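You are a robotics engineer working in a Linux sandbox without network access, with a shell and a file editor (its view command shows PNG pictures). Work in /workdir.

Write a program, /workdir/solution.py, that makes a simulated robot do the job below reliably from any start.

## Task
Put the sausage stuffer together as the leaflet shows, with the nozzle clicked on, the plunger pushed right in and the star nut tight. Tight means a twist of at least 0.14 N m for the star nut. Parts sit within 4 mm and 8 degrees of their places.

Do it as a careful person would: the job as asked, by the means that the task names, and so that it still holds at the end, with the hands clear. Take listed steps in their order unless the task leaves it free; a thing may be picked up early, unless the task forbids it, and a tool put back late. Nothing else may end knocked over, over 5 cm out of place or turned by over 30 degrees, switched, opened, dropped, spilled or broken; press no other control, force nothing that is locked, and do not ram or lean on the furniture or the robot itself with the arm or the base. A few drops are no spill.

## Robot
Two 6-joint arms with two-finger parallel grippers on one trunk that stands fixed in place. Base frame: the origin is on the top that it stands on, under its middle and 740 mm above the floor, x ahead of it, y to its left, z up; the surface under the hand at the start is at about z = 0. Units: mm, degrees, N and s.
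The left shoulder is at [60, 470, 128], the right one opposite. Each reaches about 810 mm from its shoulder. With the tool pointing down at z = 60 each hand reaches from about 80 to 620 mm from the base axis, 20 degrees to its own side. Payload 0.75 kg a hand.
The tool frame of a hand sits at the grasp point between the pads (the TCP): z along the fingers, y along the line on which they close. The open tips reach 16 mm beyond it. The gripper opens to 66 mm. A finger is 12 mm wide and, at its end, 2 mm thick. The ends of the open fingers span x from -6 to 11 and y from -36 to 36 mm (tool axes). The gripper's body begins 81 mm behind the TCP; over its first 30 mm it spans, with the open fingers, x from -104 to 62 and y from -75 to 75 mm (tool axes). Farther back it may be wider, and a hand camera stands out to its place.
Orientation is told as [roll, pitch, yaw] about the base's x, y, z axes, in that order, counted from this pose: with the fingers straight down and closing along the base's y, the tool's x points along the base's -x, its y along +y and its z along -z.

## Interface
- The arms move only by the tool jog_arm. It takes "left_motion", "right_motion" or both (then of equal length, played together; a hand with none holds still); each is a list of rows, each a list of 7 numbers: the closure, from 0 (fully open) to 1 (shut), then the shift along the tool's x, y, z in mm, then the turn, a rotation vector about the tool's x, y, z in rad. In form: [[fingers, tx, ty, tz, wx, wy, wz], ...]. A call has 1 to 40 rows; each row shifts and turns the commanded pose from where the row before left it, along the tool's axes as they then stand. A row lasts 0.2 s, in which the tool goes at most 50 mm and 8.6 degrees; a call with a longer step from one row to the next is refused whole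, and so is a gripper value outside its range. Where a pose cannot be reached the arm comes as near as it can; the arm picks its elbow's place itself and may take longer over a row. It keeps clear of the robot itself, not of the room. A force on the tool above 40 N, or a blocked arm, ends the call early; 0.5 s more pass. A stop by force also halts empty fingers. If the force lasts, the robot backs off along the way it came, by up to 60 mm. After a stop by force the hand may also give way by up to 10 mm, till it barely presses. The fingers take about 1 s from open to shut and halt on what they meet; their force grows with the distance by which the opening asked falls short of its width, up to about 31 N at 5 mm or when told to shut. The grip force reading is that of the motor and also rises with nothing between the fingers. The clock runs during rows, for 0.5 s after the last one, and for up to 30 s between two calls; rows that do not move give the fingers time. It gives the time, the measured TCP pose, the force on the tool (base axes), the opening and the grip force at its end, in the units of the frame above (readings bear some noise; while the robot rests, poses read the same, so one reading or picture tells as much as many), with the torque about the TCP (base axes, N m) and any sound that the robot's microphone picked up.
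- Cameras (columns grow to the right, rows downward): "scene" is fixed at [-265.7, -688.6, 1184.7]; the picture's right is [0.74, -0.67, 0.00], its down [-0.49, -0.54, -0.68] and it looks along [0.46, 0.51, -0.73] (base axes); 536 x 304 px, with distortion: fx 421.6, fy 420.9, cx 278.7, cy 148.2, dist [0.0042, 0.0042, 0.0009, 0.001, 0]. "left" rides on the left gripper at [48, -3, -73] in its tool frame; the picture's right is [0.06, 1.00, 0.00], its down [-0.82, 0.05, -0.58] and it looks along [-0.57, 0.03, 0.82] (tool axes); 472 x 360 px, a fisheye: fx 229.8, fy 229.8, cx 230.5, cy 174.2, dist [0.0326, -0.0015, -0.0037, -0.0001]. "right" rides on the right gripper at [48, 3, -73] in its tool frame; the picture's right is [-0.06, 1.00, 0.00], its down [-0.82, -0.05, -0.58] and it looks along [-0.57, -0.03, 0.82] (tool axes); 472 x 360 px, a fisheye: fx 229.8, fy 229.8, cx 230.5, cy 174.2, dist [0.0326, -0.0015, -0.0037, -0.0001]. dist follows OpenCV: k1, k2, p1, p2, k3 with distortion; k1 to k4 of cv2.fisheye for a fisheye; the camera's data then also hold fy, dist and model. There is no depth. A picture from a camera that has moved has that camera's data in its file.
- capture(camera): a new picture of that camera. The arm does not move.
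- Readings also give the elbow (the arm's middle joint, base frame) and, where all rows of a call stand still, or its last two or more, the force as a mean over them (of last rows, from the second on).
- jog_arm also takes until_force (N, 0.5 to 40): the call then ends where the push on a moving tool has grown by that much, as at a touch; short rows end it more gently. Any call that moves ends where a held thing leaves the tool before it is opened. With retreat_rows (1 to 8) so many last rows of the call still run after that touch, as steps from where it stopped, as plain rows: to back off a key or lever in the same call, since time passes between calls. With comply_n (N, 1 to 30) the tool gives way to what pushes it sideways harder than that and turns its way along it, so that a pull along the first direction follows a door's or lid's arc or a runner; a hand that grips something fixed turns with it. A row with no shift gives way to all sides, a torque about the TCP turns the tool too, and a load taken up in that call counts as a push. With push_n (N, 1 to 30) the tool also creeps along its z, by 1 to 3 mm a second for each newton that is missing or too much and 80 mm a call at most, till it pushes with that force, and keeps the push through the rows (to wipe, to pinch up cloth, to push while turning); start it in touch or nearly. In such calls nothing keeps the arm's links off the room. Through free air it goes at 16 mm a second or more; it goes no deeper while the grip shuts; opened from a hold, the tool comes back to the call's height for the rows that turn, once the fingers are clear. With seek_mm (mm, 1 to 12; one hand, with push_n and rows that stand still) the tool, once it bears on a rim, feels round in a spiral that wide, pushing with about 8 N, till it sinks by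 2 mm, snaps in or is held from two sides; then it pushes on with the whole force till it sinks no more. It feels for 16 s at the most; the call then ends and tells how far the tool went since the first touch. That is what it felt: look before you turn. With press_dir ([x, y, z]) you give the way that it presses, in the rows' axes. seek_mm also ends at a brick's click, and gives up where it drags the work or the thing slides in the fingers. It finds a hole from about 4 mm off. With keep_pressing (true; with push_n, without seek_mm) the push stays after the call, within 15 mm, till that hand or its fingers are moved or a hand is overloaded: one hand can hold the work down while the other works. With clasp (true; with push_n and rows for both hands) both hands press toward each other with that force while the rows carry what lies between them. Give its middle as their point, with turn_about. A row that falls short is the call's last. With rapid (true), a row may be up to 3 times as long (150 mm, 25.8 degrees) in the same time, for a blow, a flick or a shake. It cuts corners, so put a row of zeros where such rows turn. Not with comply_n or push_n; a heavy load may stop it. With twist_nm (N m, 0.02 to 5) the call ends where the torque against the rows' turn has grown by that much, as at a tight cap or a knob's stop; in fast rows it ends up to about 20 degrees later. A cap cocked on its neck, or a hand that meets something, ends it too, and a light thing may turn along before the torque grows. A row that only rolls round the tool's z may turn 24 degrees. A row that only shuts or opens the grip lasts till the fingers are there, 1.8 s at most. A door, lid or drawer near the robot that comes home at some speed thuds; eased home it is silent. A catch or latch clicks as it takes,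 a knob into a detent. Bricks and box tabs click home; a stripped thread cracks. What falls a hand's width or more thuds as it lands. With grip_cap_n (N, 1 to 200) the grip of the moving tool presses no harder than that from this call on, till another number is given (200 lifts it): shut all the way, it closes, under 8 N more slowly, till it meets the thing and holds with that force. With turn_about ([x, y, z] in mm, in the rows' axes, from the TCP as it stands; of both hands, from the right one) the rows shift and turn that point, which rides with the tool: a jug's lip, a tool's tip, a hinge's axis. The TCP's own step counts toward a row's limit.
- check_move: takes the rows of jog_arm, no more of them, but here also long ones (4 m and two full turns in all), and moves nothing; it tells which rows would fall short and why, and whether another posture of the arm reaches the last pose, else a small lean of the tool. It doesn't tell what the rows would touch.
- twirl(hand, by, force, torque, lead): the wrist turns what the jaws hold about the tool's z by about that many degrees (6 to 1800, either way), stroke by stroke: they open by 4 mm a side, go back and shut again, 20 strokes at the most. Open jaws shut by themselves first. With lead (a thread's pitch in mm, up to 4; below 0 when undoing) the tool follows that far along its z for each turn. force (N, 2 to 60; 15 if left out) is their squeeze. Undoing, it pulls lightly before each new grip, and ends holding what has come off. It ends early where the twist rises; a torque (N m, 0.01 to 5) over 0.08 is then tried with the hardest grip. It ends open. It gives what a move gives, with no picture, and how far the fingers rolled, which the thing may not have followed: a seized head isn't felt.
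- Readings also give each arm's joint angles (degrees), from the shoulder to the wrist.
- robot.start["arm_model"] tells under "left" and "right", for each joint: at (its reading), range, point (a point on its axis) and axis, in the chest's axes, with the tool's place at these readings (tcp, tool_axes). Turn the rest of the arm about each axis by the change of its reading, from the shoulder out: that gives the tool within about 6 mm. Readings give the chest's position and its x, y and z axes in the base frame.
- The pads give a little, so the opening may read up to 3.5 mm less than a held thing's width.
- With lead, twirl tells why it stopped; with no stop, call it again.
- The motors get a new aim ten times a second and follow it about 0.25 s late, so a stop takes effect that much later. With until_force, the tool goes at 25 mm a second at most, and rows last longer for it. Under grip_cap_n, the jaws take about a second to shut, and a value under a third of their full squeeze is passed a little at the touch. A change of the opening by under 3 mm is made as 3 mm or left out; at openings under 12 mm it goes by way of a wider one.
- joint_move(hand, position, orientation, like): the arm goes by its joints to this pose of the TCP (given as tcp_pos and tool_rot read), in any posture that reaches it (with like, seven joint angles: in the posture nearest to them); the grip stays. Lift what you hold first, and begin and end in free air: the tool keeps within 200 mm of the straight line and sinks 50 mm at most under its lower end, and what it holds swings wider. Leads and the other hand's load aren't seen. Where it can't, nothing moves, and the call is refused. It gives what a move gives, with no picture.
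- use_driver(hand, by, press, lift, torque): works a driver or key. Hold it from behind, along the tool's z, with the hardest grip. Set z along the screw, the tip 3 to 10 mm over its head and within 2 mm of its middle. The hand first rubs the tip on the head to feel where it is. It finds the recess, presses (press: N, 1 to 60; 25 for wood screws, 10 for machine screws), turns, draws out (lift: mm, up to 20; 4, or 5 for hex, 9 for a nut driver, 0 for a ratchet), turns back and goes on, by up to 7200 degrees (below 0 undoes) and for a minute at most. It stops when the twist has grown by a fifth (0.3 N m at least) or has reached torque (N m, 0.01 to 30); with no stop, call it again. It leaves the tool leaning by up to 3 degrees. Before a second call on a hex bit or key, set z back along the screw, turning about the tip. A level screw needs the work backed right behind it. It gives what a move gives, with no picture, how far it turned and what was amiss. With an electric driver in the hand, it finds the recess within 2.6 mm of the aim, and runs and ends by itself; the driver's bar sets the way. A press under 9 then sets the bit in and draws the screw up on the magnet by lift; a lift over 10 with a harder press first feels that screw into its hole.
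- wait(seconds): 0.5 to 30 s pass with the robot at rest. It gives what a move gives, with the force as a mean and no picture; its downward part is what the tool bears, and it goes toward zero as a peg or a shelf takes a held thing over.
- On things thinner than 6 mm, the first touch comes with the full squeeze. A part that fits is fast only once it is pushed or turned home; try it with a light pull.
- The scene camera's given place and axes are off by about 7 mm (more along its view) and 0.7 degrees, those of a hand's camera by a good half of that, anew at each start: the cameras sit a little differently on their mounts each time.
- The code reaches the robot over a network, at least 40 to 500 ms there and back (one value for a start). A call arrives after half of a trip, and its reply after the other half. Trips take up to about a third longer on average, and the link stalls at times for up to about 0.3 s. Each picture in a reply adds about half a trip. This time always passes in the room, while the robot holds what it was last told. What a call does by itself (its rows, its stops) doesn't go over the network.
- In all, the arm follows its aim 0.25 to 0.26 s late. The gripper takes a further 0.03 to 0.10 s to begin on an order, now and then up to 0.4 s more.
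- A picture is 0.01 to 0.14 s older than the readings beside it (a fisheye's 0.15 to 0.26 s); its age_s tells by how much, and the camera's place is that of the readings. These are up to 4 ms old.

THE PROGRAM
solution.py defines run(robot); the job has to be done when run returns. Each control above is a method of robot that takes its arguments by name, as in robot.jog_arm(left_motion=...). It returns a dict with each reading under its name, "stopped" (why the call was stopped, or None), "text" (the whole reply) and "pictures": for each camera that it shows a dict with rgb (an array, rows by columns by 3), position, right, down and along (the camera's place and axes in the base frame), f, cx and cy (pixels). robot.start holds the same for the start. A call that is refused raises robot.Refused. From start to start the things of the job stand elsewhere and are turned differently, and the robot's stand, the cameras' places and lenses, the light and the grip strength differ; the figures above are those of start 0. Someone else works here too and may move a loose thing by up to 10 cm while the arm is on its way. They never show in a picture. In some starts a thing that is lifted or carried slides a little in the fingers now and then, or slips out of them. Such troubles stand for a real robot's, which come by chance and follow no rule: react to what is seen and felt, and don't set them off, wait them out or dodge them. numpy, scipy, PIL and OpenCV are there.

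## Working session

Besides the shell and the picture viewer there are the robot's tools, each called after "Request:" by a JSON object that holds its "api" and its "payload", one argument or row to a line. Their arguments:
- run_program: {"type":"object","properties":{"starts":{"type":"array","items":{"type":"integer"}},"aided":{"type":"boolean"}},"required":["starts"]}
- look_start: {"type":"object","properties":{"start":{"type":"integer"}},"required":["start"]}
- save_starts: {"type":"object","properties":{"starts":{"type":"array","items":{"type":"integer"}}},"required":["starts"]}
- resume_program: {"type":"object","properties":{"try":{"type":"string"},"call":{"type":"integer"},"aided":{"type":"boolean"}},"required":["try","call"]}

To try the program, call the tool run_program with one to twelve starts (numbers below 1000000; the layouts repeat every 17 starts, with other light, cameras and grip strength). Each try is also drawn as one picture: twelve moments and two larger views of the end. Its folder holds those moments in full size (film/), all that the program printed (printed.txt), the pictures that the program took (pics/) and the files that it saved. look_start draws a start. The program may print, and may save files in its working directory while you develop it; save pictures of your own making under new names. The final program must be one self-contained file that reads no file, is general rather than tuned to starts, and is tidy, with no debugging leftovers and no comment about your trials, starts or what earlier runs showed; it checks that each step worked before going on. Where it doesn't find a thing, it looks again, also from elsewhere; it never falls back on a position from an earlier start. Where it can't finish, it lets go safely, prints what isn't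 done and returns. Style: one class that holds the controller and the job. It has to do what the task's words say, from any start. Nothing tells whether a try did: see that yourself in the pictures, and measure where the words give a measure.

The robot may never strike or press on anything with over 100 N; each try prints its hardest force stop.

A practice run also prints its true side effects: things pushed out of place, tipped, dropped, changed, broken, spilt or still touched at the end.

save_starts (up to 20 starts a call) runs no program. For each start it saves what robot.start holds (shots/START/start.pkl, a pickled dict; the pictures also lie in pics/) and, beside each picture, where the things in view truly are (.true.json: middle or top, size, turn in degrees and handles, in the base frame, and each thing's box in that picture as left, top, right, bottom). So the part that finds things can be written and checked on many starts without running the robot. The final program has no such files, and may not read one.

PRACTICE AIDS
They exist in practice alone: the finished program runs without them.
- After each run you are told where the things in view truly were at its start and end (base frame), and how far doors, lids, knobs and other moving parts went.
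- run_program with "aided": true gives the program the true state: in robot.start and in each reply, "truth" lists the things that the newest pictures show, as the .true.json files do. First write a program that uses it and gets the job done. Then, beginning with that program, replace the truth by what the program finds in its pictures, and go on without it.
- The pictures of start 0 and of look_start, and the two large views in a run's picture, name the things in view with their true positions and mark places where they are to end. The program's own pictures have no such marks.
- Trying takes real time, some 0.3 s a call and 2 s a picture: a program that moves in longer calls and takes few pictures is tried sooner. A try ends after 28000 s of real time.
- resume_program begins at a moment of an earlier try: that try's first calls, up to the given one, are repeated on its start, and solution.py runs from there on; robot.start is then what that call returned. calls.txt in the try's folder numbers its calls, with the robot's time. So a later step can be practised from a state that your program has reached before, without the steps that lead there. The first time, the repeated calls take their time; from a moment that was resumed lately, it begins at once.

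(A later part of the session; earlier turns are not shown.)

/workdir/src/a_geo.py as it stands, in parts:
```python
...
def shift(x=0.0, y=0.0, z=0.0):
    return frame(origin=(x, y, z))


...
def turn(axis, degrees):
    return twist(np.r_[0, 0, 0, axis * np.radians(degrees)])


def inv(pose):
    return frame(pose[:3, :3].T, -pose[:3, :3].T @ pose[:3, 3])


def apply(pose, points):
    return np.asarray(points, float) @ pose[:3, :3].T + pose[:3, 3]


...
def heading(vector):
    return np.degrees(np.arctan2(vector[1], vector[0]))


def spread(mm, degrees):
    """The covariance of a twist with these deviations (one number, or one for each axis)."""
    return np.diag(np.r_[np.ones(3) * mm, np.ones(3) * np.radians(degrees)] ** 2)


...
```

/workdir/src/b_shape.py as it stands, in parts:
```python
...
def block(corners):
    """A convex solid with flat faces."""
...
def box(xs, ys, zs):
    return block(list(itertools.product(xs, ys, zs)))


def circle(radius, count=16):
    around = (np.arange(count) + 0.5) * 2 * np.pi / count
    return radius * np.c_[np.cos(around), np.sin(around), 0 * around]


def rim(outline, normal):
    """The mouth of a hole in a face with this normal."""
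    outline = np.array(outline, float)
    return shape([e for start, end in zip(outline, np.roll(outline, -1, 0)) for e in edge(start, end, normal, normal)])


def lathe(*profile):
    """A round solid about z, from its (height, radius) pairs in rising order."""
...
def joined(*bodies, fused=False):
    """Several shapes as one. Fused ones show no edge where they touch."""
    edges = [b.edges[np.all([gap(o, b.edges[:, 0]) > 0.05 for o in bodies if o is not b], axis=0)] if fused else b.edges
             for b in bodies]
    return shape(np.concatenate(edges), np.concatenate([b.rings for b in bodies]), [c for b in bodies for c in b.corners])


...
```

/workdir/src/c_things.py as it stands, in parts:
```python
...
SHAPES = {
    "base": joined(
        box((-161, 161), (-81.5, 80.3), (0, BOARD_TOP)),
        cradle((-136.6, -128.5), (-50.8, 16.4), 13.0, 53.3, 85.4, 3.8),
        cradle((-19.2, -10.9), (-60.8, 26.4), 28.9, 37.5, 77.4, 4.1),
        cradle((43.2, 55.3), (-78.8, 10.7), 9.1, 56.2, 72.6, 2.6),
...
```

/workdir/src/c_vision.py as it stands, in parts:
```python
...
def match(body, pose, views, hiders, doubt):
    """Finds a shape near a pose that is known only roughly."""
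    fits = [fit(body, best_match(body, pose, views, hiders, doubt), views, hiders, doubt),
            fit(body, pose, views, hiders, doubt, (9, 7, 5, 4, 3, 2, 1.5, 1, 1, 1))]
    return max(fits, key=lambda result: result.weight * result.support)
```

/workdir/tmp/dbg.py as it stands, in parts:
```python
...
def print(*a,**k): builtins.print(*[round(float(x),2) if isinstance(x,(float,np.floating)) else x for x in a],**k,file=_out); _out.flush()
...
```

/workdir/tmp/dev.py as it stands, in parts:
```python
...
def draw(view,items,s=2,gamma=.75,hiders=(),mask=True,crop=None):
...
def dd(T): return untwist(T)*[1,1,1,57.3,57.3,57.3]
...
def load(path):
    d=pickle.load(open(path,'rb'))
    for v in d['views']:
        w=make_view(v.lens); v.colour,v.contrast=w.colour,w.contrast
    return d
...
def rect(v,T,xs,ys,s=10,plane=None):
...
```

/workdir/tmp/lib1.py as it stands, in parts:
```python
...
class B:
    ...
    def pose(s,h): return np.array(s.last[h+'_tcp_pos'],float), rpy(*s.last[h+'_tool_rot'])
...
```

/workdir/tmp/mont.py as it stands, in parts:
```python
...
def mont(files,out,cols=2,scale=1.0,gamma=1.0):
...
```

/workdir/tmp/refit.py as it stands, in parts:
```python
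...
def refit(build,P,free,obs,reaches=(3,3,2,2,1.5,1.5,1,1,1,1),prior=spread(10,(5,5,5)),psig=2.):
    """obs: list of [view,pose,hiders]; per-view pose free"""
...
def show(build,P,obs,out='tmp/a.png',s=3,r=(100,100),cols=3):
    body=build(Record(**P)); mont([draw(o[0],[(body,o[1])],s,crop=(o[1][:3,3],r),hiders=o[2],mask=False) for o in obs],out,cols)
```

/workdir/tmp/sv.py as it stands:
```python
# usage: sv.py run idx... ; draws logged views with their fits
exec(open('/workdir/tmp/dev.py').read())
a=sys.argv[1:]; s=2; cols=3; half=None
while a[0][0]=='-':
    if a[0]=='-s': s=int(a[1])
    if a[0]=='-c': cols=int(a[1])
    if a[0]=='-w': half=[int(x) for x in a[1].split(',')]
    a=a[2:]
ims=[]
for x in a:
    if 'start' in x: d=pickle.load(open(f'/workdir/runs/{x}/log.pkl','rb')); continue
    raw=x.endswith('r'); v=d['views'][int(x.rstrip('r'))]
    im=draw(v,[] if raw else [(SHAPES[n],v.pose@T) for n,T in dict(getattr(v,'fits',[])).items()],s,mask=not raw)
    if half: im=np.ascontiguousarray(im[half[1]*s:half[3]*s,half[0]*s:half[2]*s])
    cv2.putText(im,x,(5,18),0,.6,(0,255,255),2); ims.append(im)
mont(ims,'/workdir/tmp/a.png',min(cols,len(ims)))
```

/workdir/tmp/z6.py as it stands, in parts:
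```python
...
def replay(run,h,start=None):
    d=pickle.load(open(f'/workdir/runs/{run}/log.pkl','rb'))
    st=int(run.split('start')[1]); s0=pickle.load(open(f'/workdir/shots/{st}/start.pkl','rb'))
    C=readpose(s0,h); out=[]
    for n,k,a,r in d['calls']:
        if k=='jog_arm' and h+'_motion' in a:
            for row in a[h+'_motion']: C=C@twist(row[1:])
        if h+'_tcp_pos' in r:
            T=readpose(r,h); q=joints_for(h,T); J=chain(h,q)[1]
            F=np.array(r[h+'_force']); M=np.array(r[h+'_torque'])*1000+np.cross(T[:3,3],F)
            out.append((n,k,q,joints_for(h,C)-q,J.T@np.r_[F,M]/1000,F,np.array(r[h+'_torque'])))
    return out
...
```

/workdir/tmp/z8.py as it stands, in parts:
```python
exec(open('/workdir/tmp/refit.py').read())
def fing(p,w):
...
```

```bash
cd /workdir; grep -v "base#\|bias" runs/016_start0/dbg.txt | cut -c1-200 | sed -n '/MARK nozzle call/,$p'
```

```text
MARK nozzle call 169 t=240
350s [213] plan 0.0 [  13.7    0.     6.8 -177.3    0.    31.3] [  13.7    0.     6.8 -177.3    0.    31.3]
  spot#48 sup 0.83 w 112 like 0.67 [ 306.1 -132.3   32. ] yaw -83.6 pitch -1.0 roll -1.0 plunger
  spot#49 sup 0.84 w 134 like 0.54 [ 305.9 -131.6   31.3] yaw -83.6 pitch -1.1 roll -0.8 plunger
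  spot#50 sup 0.80 w 135 like 0.54 [ 305.9 -130.6   31.3] yaw -83.5 pitch -1.1 roll 0.1 plunger
375s [235] shut 15.1 30.8 [-0.9 -1.2  0.4 -0.6  0.2 -0.1]
  gauge#51 sup 0.84 w 94 like 0.46 [ 304.9 -130.9   86.6] yaw -83.6 pitch -0.8 roll 0.2 plunger 15.1 [-0.6  0.3 -0.2  0.5  0.3 -0.1]
MARK plungerheld call 238 t=378
  gauge#52 sup 0.79 w 87 like 0.44 [421.2 -80.8 136.6] yaw -90.0 pitch 0.1 roll -0.6 plunger 15.1 [ 1.4 -0.2  0.2 -0.6  0.1  0. ]
385s [244] bring [-0.2  0.6 -1.7 -0.1 -0.5 -0.1] [0.6, 0.7, 0.3]
389s [248] bring [-0.2 -0.1  1.3 -0.5 -0.1  0.2] [-5.6, -4.4, -1.1]
  gauge#53 sup 0.79 w 88 like 0.44 [421.2 -75.1  90. ] yaw -90.2 pitch -0.7 roll -1.0 plunger 15.1 [ 1.6  0.1  0.4  0.3 -0.1  0.1]
  part#53 sup 0.56 w 7 like 0.00 [420.2 120.   70.6] yaw -90.0 pitch -1.0 roll -0.3 barrel [-78.4 -16.6  68.1  -0.3   1.    0.1]
394s [254] bring [-0.3  0.1  0.5 -0.3 -0.3  0.5] [-1.3, -1.0, -3.5]
395s [255]   sink [-0.   0.1  0.2] 0.27 [-1.9, -1.1, -1.5]
396s [256]   sink [-0.3 -0.  -0.4] 0.52 [-5.0, -4.0, 0.0]
396s [257]   sink [ 0.2  0.4 -0.8] 0.82 [0.0, -1.0, 1.1]
397s [258]   sink [ 0.7  0.1 -3.8] 0.81 [-3.5, -2.5, 1.4]
398s [259]   sink [ 0.6 -0.6 -9.2] 0.57 [-3.4, -2.8, -0.9]
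399s [260]   sink [ 0.6 -0.6 -9.2] 0.72 [-2.5, -1.2, 1.0]
399s [261]   sink [ 0.6 -0.5 -9.7] 0.81 [-0.5, -1.3, 0.7]
400s [262]   sink [  0.6  -1.  -11.4] 0.74 [-2.2, -2.4, -0.3]
  gauge#54 sup 0.74 w 86 like 0.44 [419.  -76.8  68.4] yaw -90.8 pitch -1.0 roll 0.1 plunger 15.1 [ 1.3 -0.  -0.   0.1  1.5 -0.1]
  part#54 sup 0.66 w 58 like 0.17 [422.8 117.4  69.3] yaw -90.5 pitch -1.7 roll -0.3 barrel [-75.8 -14.   66.9  -0.3   1.7  -0.4]
402s [265] down [ 0.8 -0.1  0.7  0.2  1.  -0.7] [6.8, 6.1, -1.3]
410s [273] bring [ 0.7  0.   1.2  0.1  0.1 -0.3] [1.4, -0.1, 2.3]
411s [274] slide 2.0 [121.    0.2   3.2   0.2   0.3  -0.6] [-4.2, -6.1, -0.8]
412s [275] slide 2.0 [113.8   0.1   2.9   0.3   0.3  -0.6] [-4.6, -6.0, -1.2]
414s [276] slide 2.0 [106.5   0.1   2.2   0.2   0.2  -0.6] [-4.2, -5.9, -1.1]
415s [277] slide 2.0 [99.9  0.4  2.8  0.2  0.2 -0.5] [-4.4, -6.3, -1.4]
417s [278] slide 2.0 [93.1  0.6  2.7  0.2  0.1 -0.4] [-3.6, -6.1, -1.6]
418s [279] slide 2.0 [85.8  0.3  2.8  0.2  0.1 -0.5] [-4.5, -6.4, -1.8]
420s [280] slide 2.0 [77.9  0.6  1.9  0.2  0.2 -0.4] [-4.7, -7.4, -2.1]
  gauge#55 sup 0.72 w 81 like 0.31 [418.4 -28.5  69.9] yaw -90.0 pitch 0.3 roll 0.1 plunger 15.1 [ 1.  -0.2  1.  -0.6  0.3  0. ]
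  part#55 sup 0.62 w 59 like 0.44 [421.3 123.3  65.7] yaw -90.9 pitch -0.8 roll -0.2 barrel [-81.7 -15.5  63.3  -0.2   0.8  -0.7]
421s [282] in [80.1 -0.9  2.2  0.2 -0.3  0.1] [-4.7, -7.3, -1.3]
MARK plungerhalf call 285 t=426
  part#56 sup 0.54 w 95 like 0.82 [419.4 116.3  67.3] yaw -90.8 pitch -0.7 roll -0.1 barrel [-74.7 -17.4  64.9  -0.1   0.7  -0.7]
  part#56 sup 0.83 w 69 like 0.33 [418.5 -28.3  71.5] yaw -90.1 pitch -0.1 roll 0.1 plunger [ 69.9 -18.   69.1   0.2   0.1  -0. ]
  part#57 sup 0.79 w 113 like 0.52 [418.5 -24.2  72.1] yaw -90.0 pitch -2.0 roll 0.1 plunger [ 65.8 -17.9  69.6   0.1   2.    0.1]
438s [294] slide 2.0 [70.7 -1.5  2.1 -0.1  0.4 -0.2] [-3.7, -4.7, 0.7]
439s [295] slide 2.0 [65.3 -1.6  1.8 -0.1  0.3 -0.3] [-4.1, -4.8, -0.3]
440s [296] slide 2.0 [59.3 -1.3  1.6 -0.1  0.3 -0.2] [-3.9, -4.7, -0.1]
441s [297] slide 2.0 [54.9 -1.5  1.4 -0.2  0.3 -0.4] [-3.5, -4.7, 1.4]
443s [298] slide 2.0 [50.4 -1.5  1.2 -0.   0.3 -0.2] [-3.9, -6.5, 1.5]
444s [299] slide 2.0 [45.7 -1.2  1.3 -0.   0.2 -0.2] [-3.8, -4.2, -0.1]
445s [300] slide 2.0 [41.6 -1.2  1.5 -0.1  0.2 -0.2] [-4.5, -5.2, 0.0]
446s [301] slide 2.0 [36.5 -1.1  1.3  0.1  0.2 -0.1] [-4.3, -5.6, -0.8]
447s [302] slide 2.0 [31.6 -0.9  1.1 -0.   0.2 -0. ] [-4.0, -5.4, 0.4]
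448s [303] slide 2.0 [27.8 -1.   1.1  0.1  0.2 -0.1] [-4.0, -5.9, -0.9]
450s [304] slide 2.0 [24.6 -0.7  1.1  0.1  0.2 -0.1] [-3.8, -6.0, 0.2]
451s [305] slide 2.0 [21.3 -0.8  1.1  0.1  0.2 -0.1] [-4.2, -5.9, -0.2]
452s [306] slide 2.0 [17.7 -0.8  1.1  0.1  0.2 -0.1] [-4.1, -5.7, -0.3]
453s [307] slide 2.0 [13.2 -0.7  1.1  0.   0.2  0. ] [-4.4, -5.6, 1.2]
454s [308] slide 2.0 [ 8.1 -0.8  1.   0.   0.2  0.1] [-4.4, -5.2, -1.0]
455s [309] slide 2.0 [ 4.5 -0.6  1.2  0.1  0.1  0.1] [-4.5, -6.1, -0.2]
456s [310] slide 2.0 [ 0.9 -0.8  1.1  0.1  0.1  0.1] [-3.7, -5.7, 1.1]
458s [311] slide 2.0 [-3.6 -0.4  1.1  0.   0.1  0.2] [-4.1, -6.5, 0.1]
459s [312] slide 2.0 [-6.8 -0.5  0.7 -0.1  0.  -0. ] [-5.2, -7.3, 0.0]
460s [313] slide 2.0 [-6.9  0.6 -0.3 -0.2 -0.4  0.2] [-8.9, -12.7, 2.2]
461s [314] slide 6.0 [-7.   0.9 -0.6 -0.1 -0.6  0.1] [-4.5, -14.9, 3.0]
462s [315] slide 10.0 [-7.2  1.1 -0.5 -0.2 -0.5  0. ] [-6.8, -18.3, 1.2]
464s [316] slide 14.0 [-7.2  1.1 -0.5 -0.2 -0.5  0. ] [-5.3, -22.4, 2.2]
465s [317] slide 18.0 [-7.9  1.2 -0.4 -0.3 -0.6 -0. ] [-7.5, -27.8, -0.7]
  part#58 sup 0.62 w 110 like 0.78 [420.2 116.2  68.9] yaw -90.2 pitch -1.0 roll -0.1 barrel [-74.6 -16.6  66.5  -0.    1.   -0. ]
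  part#58 sup 0.73 w 71 like 0.24 [419.8  55.7  69.9] yaw -90.2 pitch -1.2 roll -0.1 plunger [-14.1 -16.9  67.5  -0.1   1.2  -0.1]
MARK plunger call 322 t=473
cpu 39.09
```

```bash
cd /workdir; python3 tmp/sv.py -c 3 -s 1 016_start2 53 54 55 56 57 58; python3 - <<'E'
import cv2
im=cv2.imread('/workdir/tmp/a.png'); print(im.shape)
E
```

```text
(720, 1416, 3)
```

View /workdir/tmp/a.png

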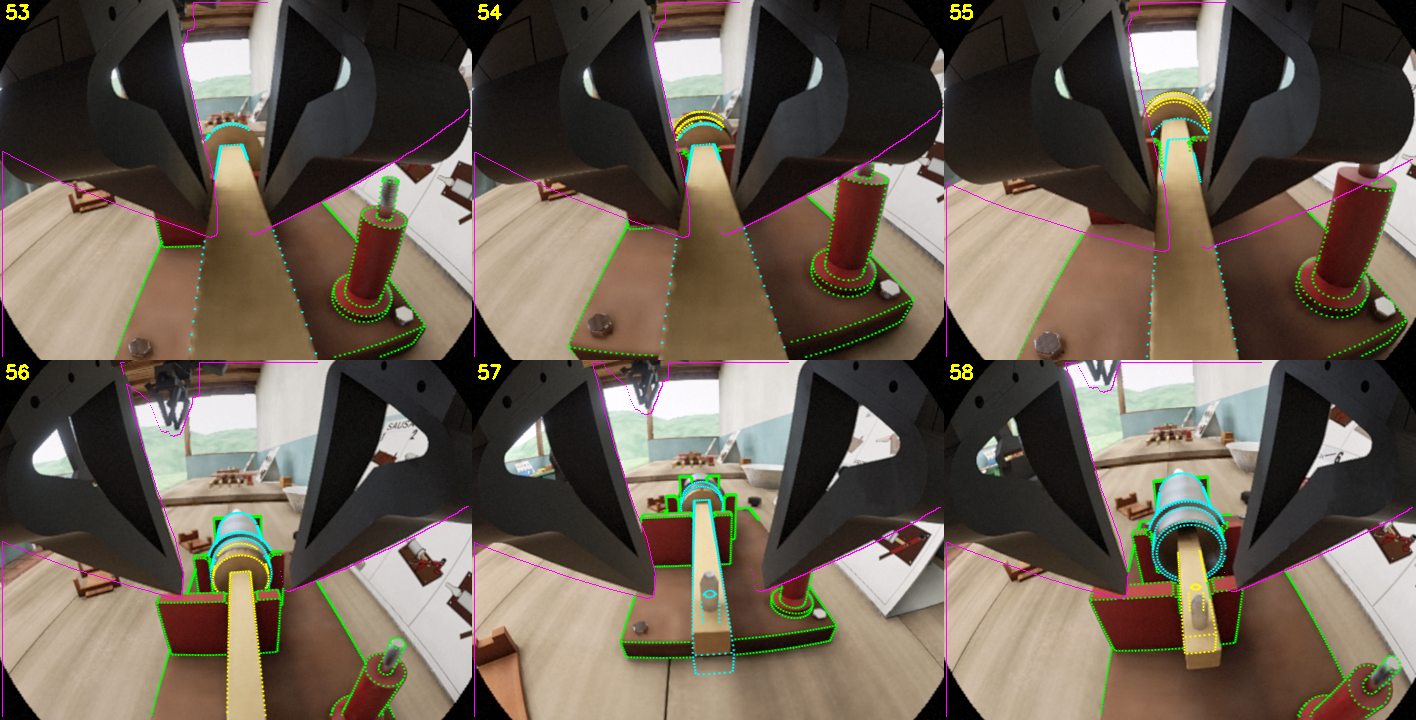

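```bash
cd /workdir; cat > tmp/z7.py <<'E'
exec(open('/workdir/tmp/refit.py').read())
ims=[]
for run in('016_start0','016_start2'):
    d=load(f'/workdir/runs/{run}/log.pkl')
    for v in d['views']:
        if getattr(v,'tag','')=='nut':
            T=v.places['nut']; im=draw(v,[],5,crop=(T[:3,3],(40,40)),mask=False,gamma=.45); cv2.putText(im,str(v.n),(5,18),0,.6,(0,0,255),2); ims.append(im)
mont(ims,'tmp/a.png',4)
E
python3 tmp/z7.py
```

```text
(no output)
```

View /workdir/tmp/a.png

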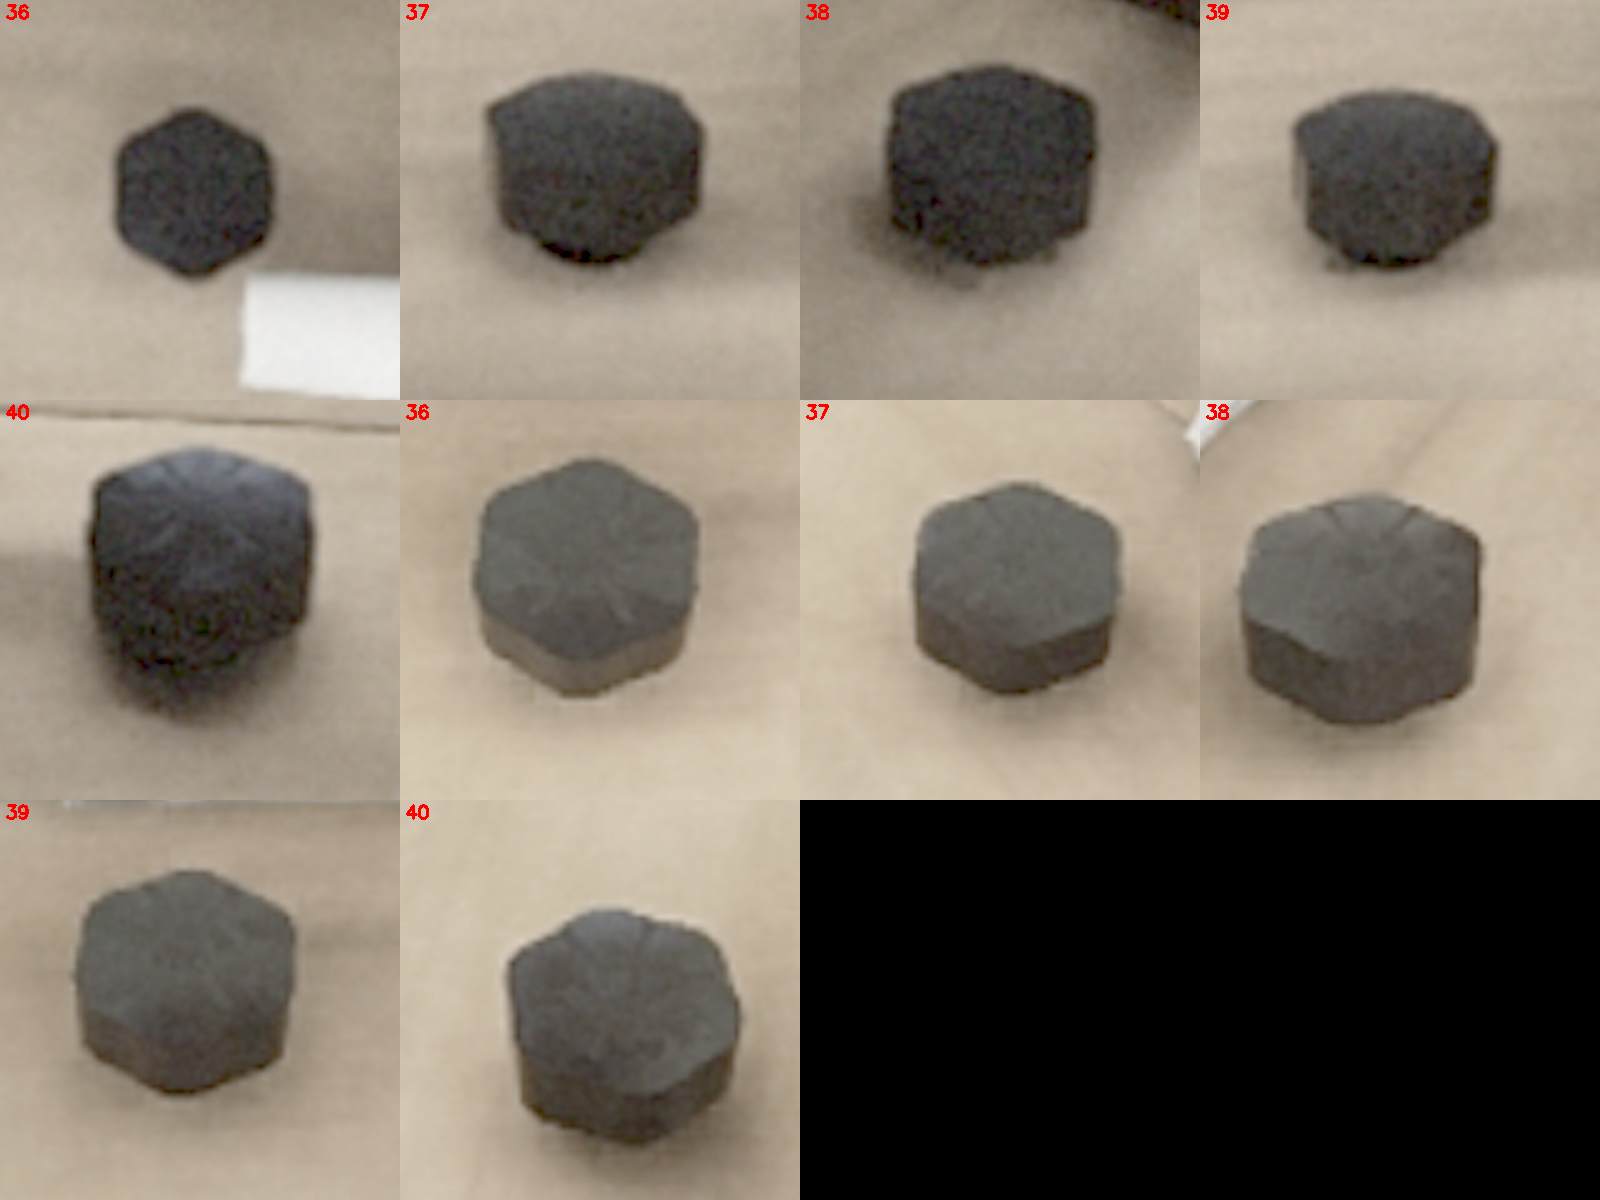

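```bash
cd /workdir; python3 - <<'E'
import json,glob
for f in glob.glob('shots/0/pics/*scene*.true.json'):
    for t in json.load(open(f))['things']: print({k:v for k,v in t.items() if k!='box'})
E
cat > tmp/z7.py <<'E'
exec(open('/workdir/tmp/refit.py').read())
def nut(p):
    return joined(block([apply(turn(Z, 60 * k + side * p.a), (p.R, 0, z)) for k in range(6) for side in (1, -1) for z in (p.z0, p.z1)]),
        lathe((-11, 0), (-11, p.rh), (p.z0, p.rh)), lathe((p.z1,p.rd),(p.z2,p.rt),(p.z2,0)))
P=dict(a=7,R=15.8,z0=-2,z1=9.5,rh=8,rd=12,rt=5,z2=11)
obs=[]
for run in('016_start0','016_start2'):
    d=load(f'/workdir/runs/{run}/log.pkl')
    for v in d['views']:
        if getattr(v,'tag','')=='nut':
            T=v.places['nut']; T=shift(*T[:2,3],11)@turn(Z,heading(T[:,0])); v.slack=np.zeros((6,6))
            f=match(SHAPES['nut'],T,[v],[],spread((4,4,1.5),(.5,.5,10))); obs.append([v,f.pose,[],spread((3,3,.5),(.2,.2,5))]); print(f.pose[:3,3],heading(f.pose[:,0]),f.support)
def nut(p):
    return joined(block([apply(turn(Z, 60 * k + side * p.a), (p.R, 0, z)) for k in range(6) for side in (1, -1) for z in (p.z0, p.z1)]),
        lathe((-11, 0), (-11, p.rh), (p.z0, p.rh)))
refit(nut,P,['a','R','z0','z1','rh'],obs)
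print(np.array([np.r_[o[1][:3,3],heading(o[1][:,0])] for o in obs]))
show(nut,P,obs[:8],s=5,r=(40,40),cols=4)
E
python3 tmp/z7.py
```

```text
{'name': 'stuffer barrel', 'centre': [273.0, 259.0, 42.0], 'size': [66.0, 66.0, 156.0], 'yaw': 10.0, 'tilt': 90, 'foot_top_z': [5.0, 79.0]}
{'name': 'plunger', 'centre': [308.0, -132.0, 33.0], 'size': [216.0, 48.0, 50.0], 'yaw': -83.0, 'tilt': 0, 'foot_top_z': [8.0, 58.0]}
{'name': 'stuffer lever', 'centre': [570.0, -306.0, 8.0], 'size': [249.0, 24.0, 14.0], 'yaw': -90.0, 'tilt': 0, 'foot_top_z': [0.0, 16.0]}
{'name': 'sausage nozzle', 'centre': [446.0, 379.0, 30.0], 'size': [34.0, 34.0, 85.0], 'yaw': -141.0, 'tilt': 90, 'foot_top_z': [13.0, 47.0]}
{'name': 'star nut', 'centre': [448.0, 276.0, 11.0], 'size': [32.0, 32.0, 22.0], 'yaw': 154.0, 'tilt': 0, 'foot_top_z': [0.0, 22.0]}
{'name': 'plunger rest', 'centre': [307.0, -124.0, 14.0], 'size': [140.0, 44.0, 29.0], 'yaw': -83.0, 'tilt': 0, 'foot_top_z': [0.0, 29.0]}
{'name': 'barrel rest', 'centre': [269.0, 260.0, 15.0], 'size': [100.0, 70.0, 31.0], 'yaw': -80.0, 'tilt': 0, 'foot_top_z': [0.0, 31.0]}
{'name': 'nozzle rest', 'centre': [444.0, 374.0, 13.0], 'size': [80.0, 48.0, 27.0], 'yaw': -121.0, 'tilt': 0, 'foot_top_z': [0.0, 27.0]}
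{'name': 'lever rest', 'centre': [561.0, -272.0, 8.0], 'size': [180.0, 50.0, 16.0], 'yaw': 180.0, 'tilt': 0, 'foot_top_z': [0.0, 16.0]}
{'name': 'leaflet', 'centre': [703.0, 117.0, 133.0], 'size': [420.0, 193.0, 265.0], 'yaw': -89.0, 'tilt': 0, 'foot_top_z': [0.0, 265.0]}
[446.88 275.66  10.86] 3.539935487096482 0.9071012790363644
[447.56 276.37  11.08] 2.849644448430988 0.6313958284954033
[448.54 275.6   10.74] -0.7095790344183877 0.6994798044896069
[446.77 276.76  10.62] 1.0654476560122725 0.6501383632556381
[447.58 276.17  11.62] 3.9096363546486943 0.6968369343877359
[548.19 392.21  12.99] -10.455205627852258 0.8287229552925122
[548.27 390.6   12.64] -9.835777450925791 0.7827080644508166
[548.87 393.52  11.72] -6.028150420961032 0.6927999545757998
[548.25 392.46  12.43] -8.463481345543336 0.7573241517995627
[548.99 388.84   9.91] -11.688760434329925 0.7888762400673127
a=3.88(0.49) R=16.53(0.11) z0=-2.52(0.59) z1=9.43(0.51) rh=8.18(0.61)
support [0.87 0.71 0.79 0.76 0.71 0.86 0.86 0.79 0.8  0.84]
[[447.27 275.67  10.43   4.02]
 [448.44 276.44  11.73   2.71]
 [449.24 274.47  10.92   1.1 ]
 [447.8  276.69  11.11   1.49]
 [445.7  276.12  11.77   2.82]
 [549.01 392.06  13.01  -9.84]
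 [549.08 391.63  12.52  -8.3 ]
 [548.9  393.22  12.63  -7.9 ]
 [549.21 392.3   12.48  -9.28]
 [548.72 390.53   9.19 -12.32]]
```

View /workdir/tmp/a.png

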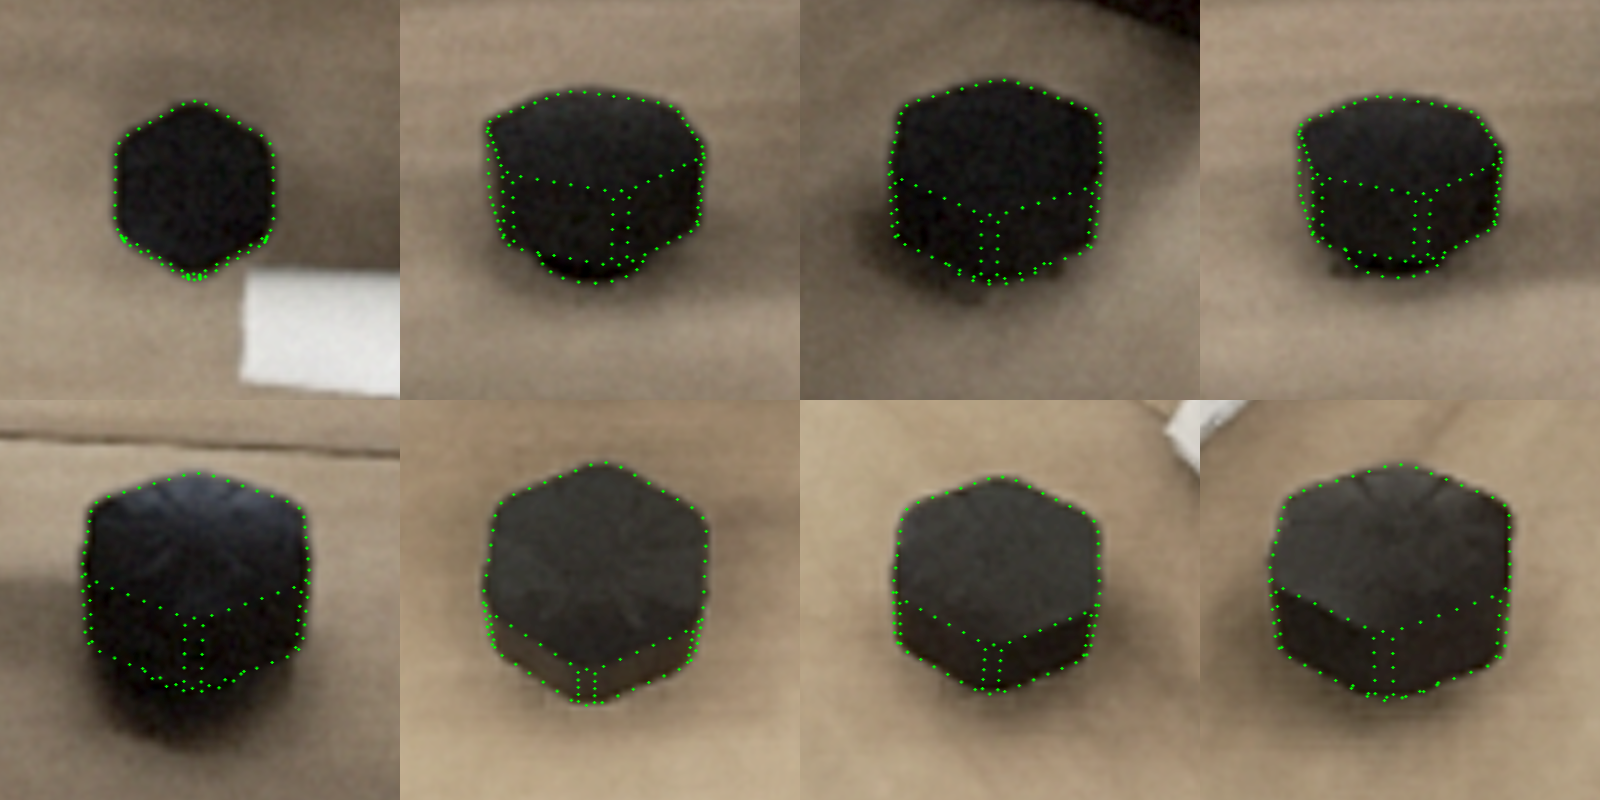

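```bash
cd /workdir; cat > tmp/z8.py <<'E'
exec(open('/workdir/tmp/refit.py').read())
ims=[]
for run in('016_start0','016_start2'):
    d=load(f'/workdir/runs/{run}/log.pkl')
    for v in d['views']:
        if getattr(v,'tag','')=='lever':
            T=v.places['lever']; v.slack=np.zeros((6,6)); f=match(SHAPES['lever'],T,[v],[],spread(4,(4,2,2))); print(v.n,f.support,f.pose[:3,3],dd(inv(T)@f.pose))
            if v.n in(41,42,45,46):
                im=rect(v,f.pose@shift(z=3),(-135,135),(-24,24),s=6,plane=Y); cv2.putText(im,str(v.n),(5,58),0,.6,(0,0,255),2); ims.append(im)
mont(ims[1:2]+ims[4:8],'tmp/a.png',1)
E
python3 tmp/z8.py
```

```text
41 0.9021774866303378 [ 566.96 -309.8    12.59] [ 4.6  -2.69  9.1  -3.67  1.43  1.32]
42 0.8806087035173833 [ 564.19 -310.77   11.84] [  5.64  -5.53   8.81 -11.09   1.53   0.27]
43 0.5228372233428592 [ 567.98 -306.73    6.82] [ 1.26 -2.82  3.4  -2.    3.58  2.64]
44 0.8528328299303766 [ 568.37 -309.19   10.1 ] [ 3.83 -1.78  6.44 -7.45  4.31  1.41]
45 0.8444624259542142 [ 568.71 -306.      7.62] [ 0.54 -1.98  4.09 -4.65  3.14  1.67]
46 0.7048296303455435 [ 573.78 -307.61    3.17] [ 1.76  2.25 -1.27 -9.44  1.63 -1.35]
47 0.7057323849761837 [ 562.76 -304.43   -1.22] [ -1.18  -9.47  -3.46 -14.83   8.48  -1.12]
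41 0.8445802924251283 [ 454.45 -232.65   14.81] [ 1.64  1.34  8.92 -5.43 -1.06  0.21]
42 0.7595244433957938 [ 454.39 -232.1     5.07] [ 1.04 -0.28 -0.68 -7.96  1.56  0.82]
43 0.8914974043734839 [ 455.41 -229.97    6.44] [-1.27  0.31  0.64 -9.1   1.18 -0.96]
44 0.8189240325449657 [ 453.35 -230.24    9.35] [-0.42 -1.15  3.78 -2.79  2.73 -0.28]
45 0.8267759448424115 [ 454.44 -230.34    7.13] [-0.65 -0.41  1.44 -4.15  1.01  0.01]
46 0.6484157486194818 [ 456.16 -231.14    2.61] [-0.38  0.78 -3.31 -7.    2.49  0.35]
47 0.7676126598040521 [ 456.84 -228.57    8.11] [-3.    1.54  2.16 -8.39  3.37 -1.56]
```

View /workdir/tmp/a.png

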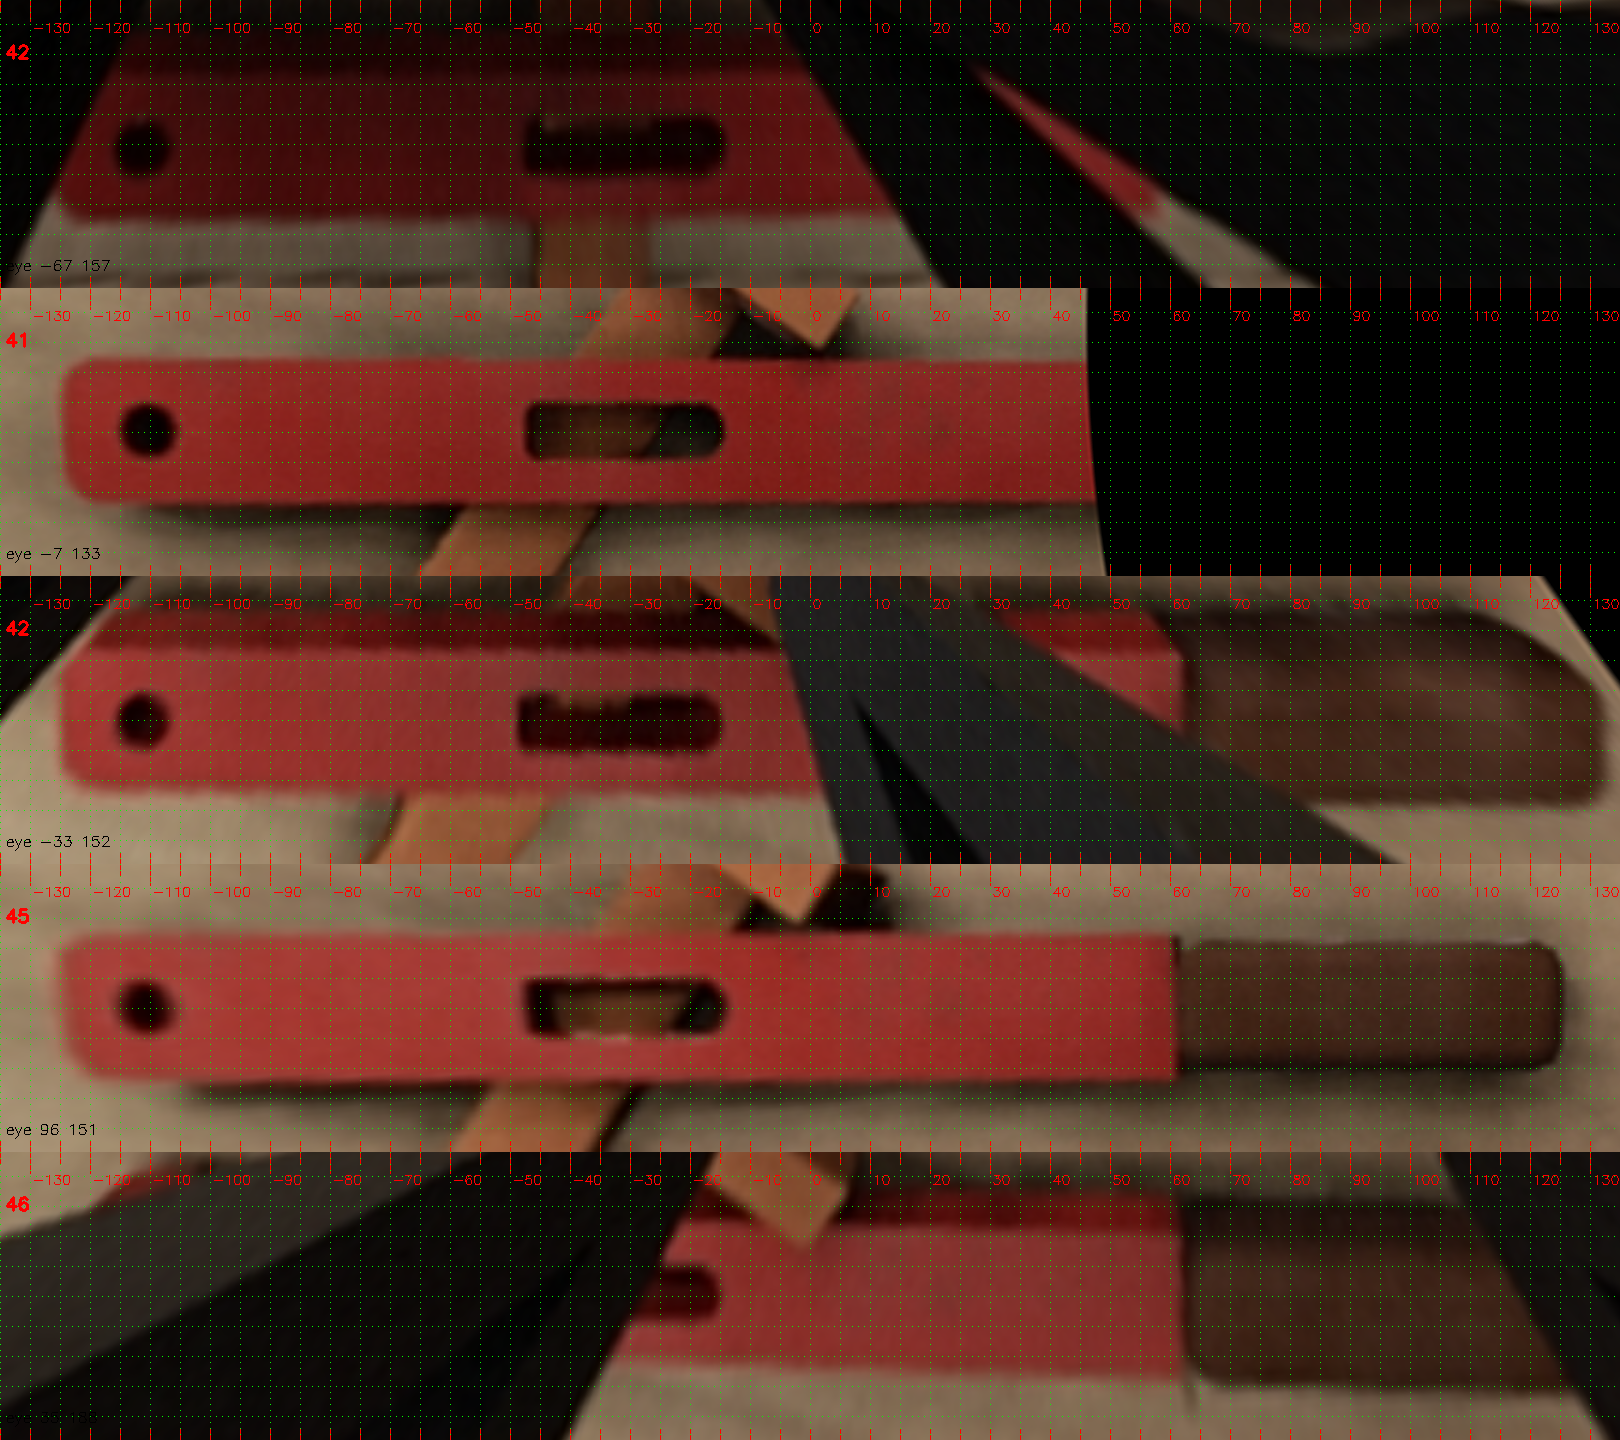

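```bash
cd /workdir; cat > tmp/z8.py <<'E'
exec(open('/workdir/tmp/refit.py').read())
def lever(p):
    slot=[(p.s0,-p.sw,0),(p.s1-3,-p.sw,0),(p.s1,-1.8,0),(p.s1,1.8,0),(p.s1-3,p.sw,0),(p.s0,p.sw,0)]
    return joined(
        block([(x, side * y, z) for x, y in ((p.x0, p.w-p.c), (p.x0+p.c, p.w), (p.x1, p.w)) for side in (1, -1) for z in (-p.t, p.t)]),
        box((p.x1+.01, p.x2), (-p.hw, p.hw), (p.hz0, p.hz1)),
        *[rim(np.array(points) + side * p.t * Z, side * Z) for side in (1, -1) for points in (circle(p.r, 12) + p.h * X, slot)])
P=dict(x0=-124.5,w=12,c=3,x1=61.5,t=4,x2=124.5,hw=10.3,hz0=-6.5,hz1=6.5,r=4.6,h=-110.5,s0=-47.5,s1=-14.5,sw=4.7)
obs=[]
for run,c,yaw in(('016_start0',(570,-306,8),-90),('016_start2',None,None)):
    d=load(f'/workdir/runs/{run}/log.pkl')
    for v in d['views']:
        if getattr(v,'tag','')=='lever':
            T=v.places['lever']; T=shift(*T[:2,3],8)@turn(Z,heading(T[:,0])); v.slack=np.zeros((6,6))
            f=match(lever(Record(**P)),T,[v],[],spread(4,(.7,.7,2)))
            if f.support>.7: obs.append([v,f.pose,[],spread(3,(.15,.3,1))])
refit(lever,P,[k for k in P if k not in('x0','w')],obs)
print(np.array([np.r_[o[0].n,o[1][:3,3],heading(o[1][:,0]),np.degrees(o[1][2,:2])] for o in obs]))
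body=lever(Record(**P))
mont([draw(o[0],[(body,o[1])],2,mask=False)[200:,:] for o in [obs[i] for i in (1,-7,-6,-5,-3,-1)]],'tmp/a.png',2)
E
python3 tmp/z8.py
```

```text
c=4.11(0.43) x1=60.28(0.62) t=3.26(0.10) x2=122.99(0.84) hw=10.33(0.11) hz0=-4.53(0.65) hz1=4.82(0.44) r=3.41(0.15) h=-111.12(0.30) s0=-47.96(0.42) s1=-16.28(0.47) sw=4.26(0.10)
support [0.92 0.88 0.88 0.85 0.87 0.91 0.86 0.85 0.8 ]
[[  41.    566.72 -310.87   12.16  -90.67    0.4     0.03]
 [  42.    569.19 -309.39    7.76  -91.06    0.3     0.54]
 [  44.    568.28 -309.19   10.97  -90.29   -1.01   -0.8 ]
 [  45.    568.39 -307.58    8.73  -90.23   -0.22    0.04]
 [  41.    454.09 -233.51   14.82 -105.92    1.15    0.02]
 [  43.    454.08 -230.06    5.13 -105.92   -0.14   -1.29]
 [  44.    453.03 -230.01    9.22 -105.95   -1.16   -1.52]
 [  45.    453.77 -231.78    8.37 -105.97   -0.23   -0.55]
 [  47.    450.15 -229.51    2.49 -104.24    0.96   -1.85]]
```

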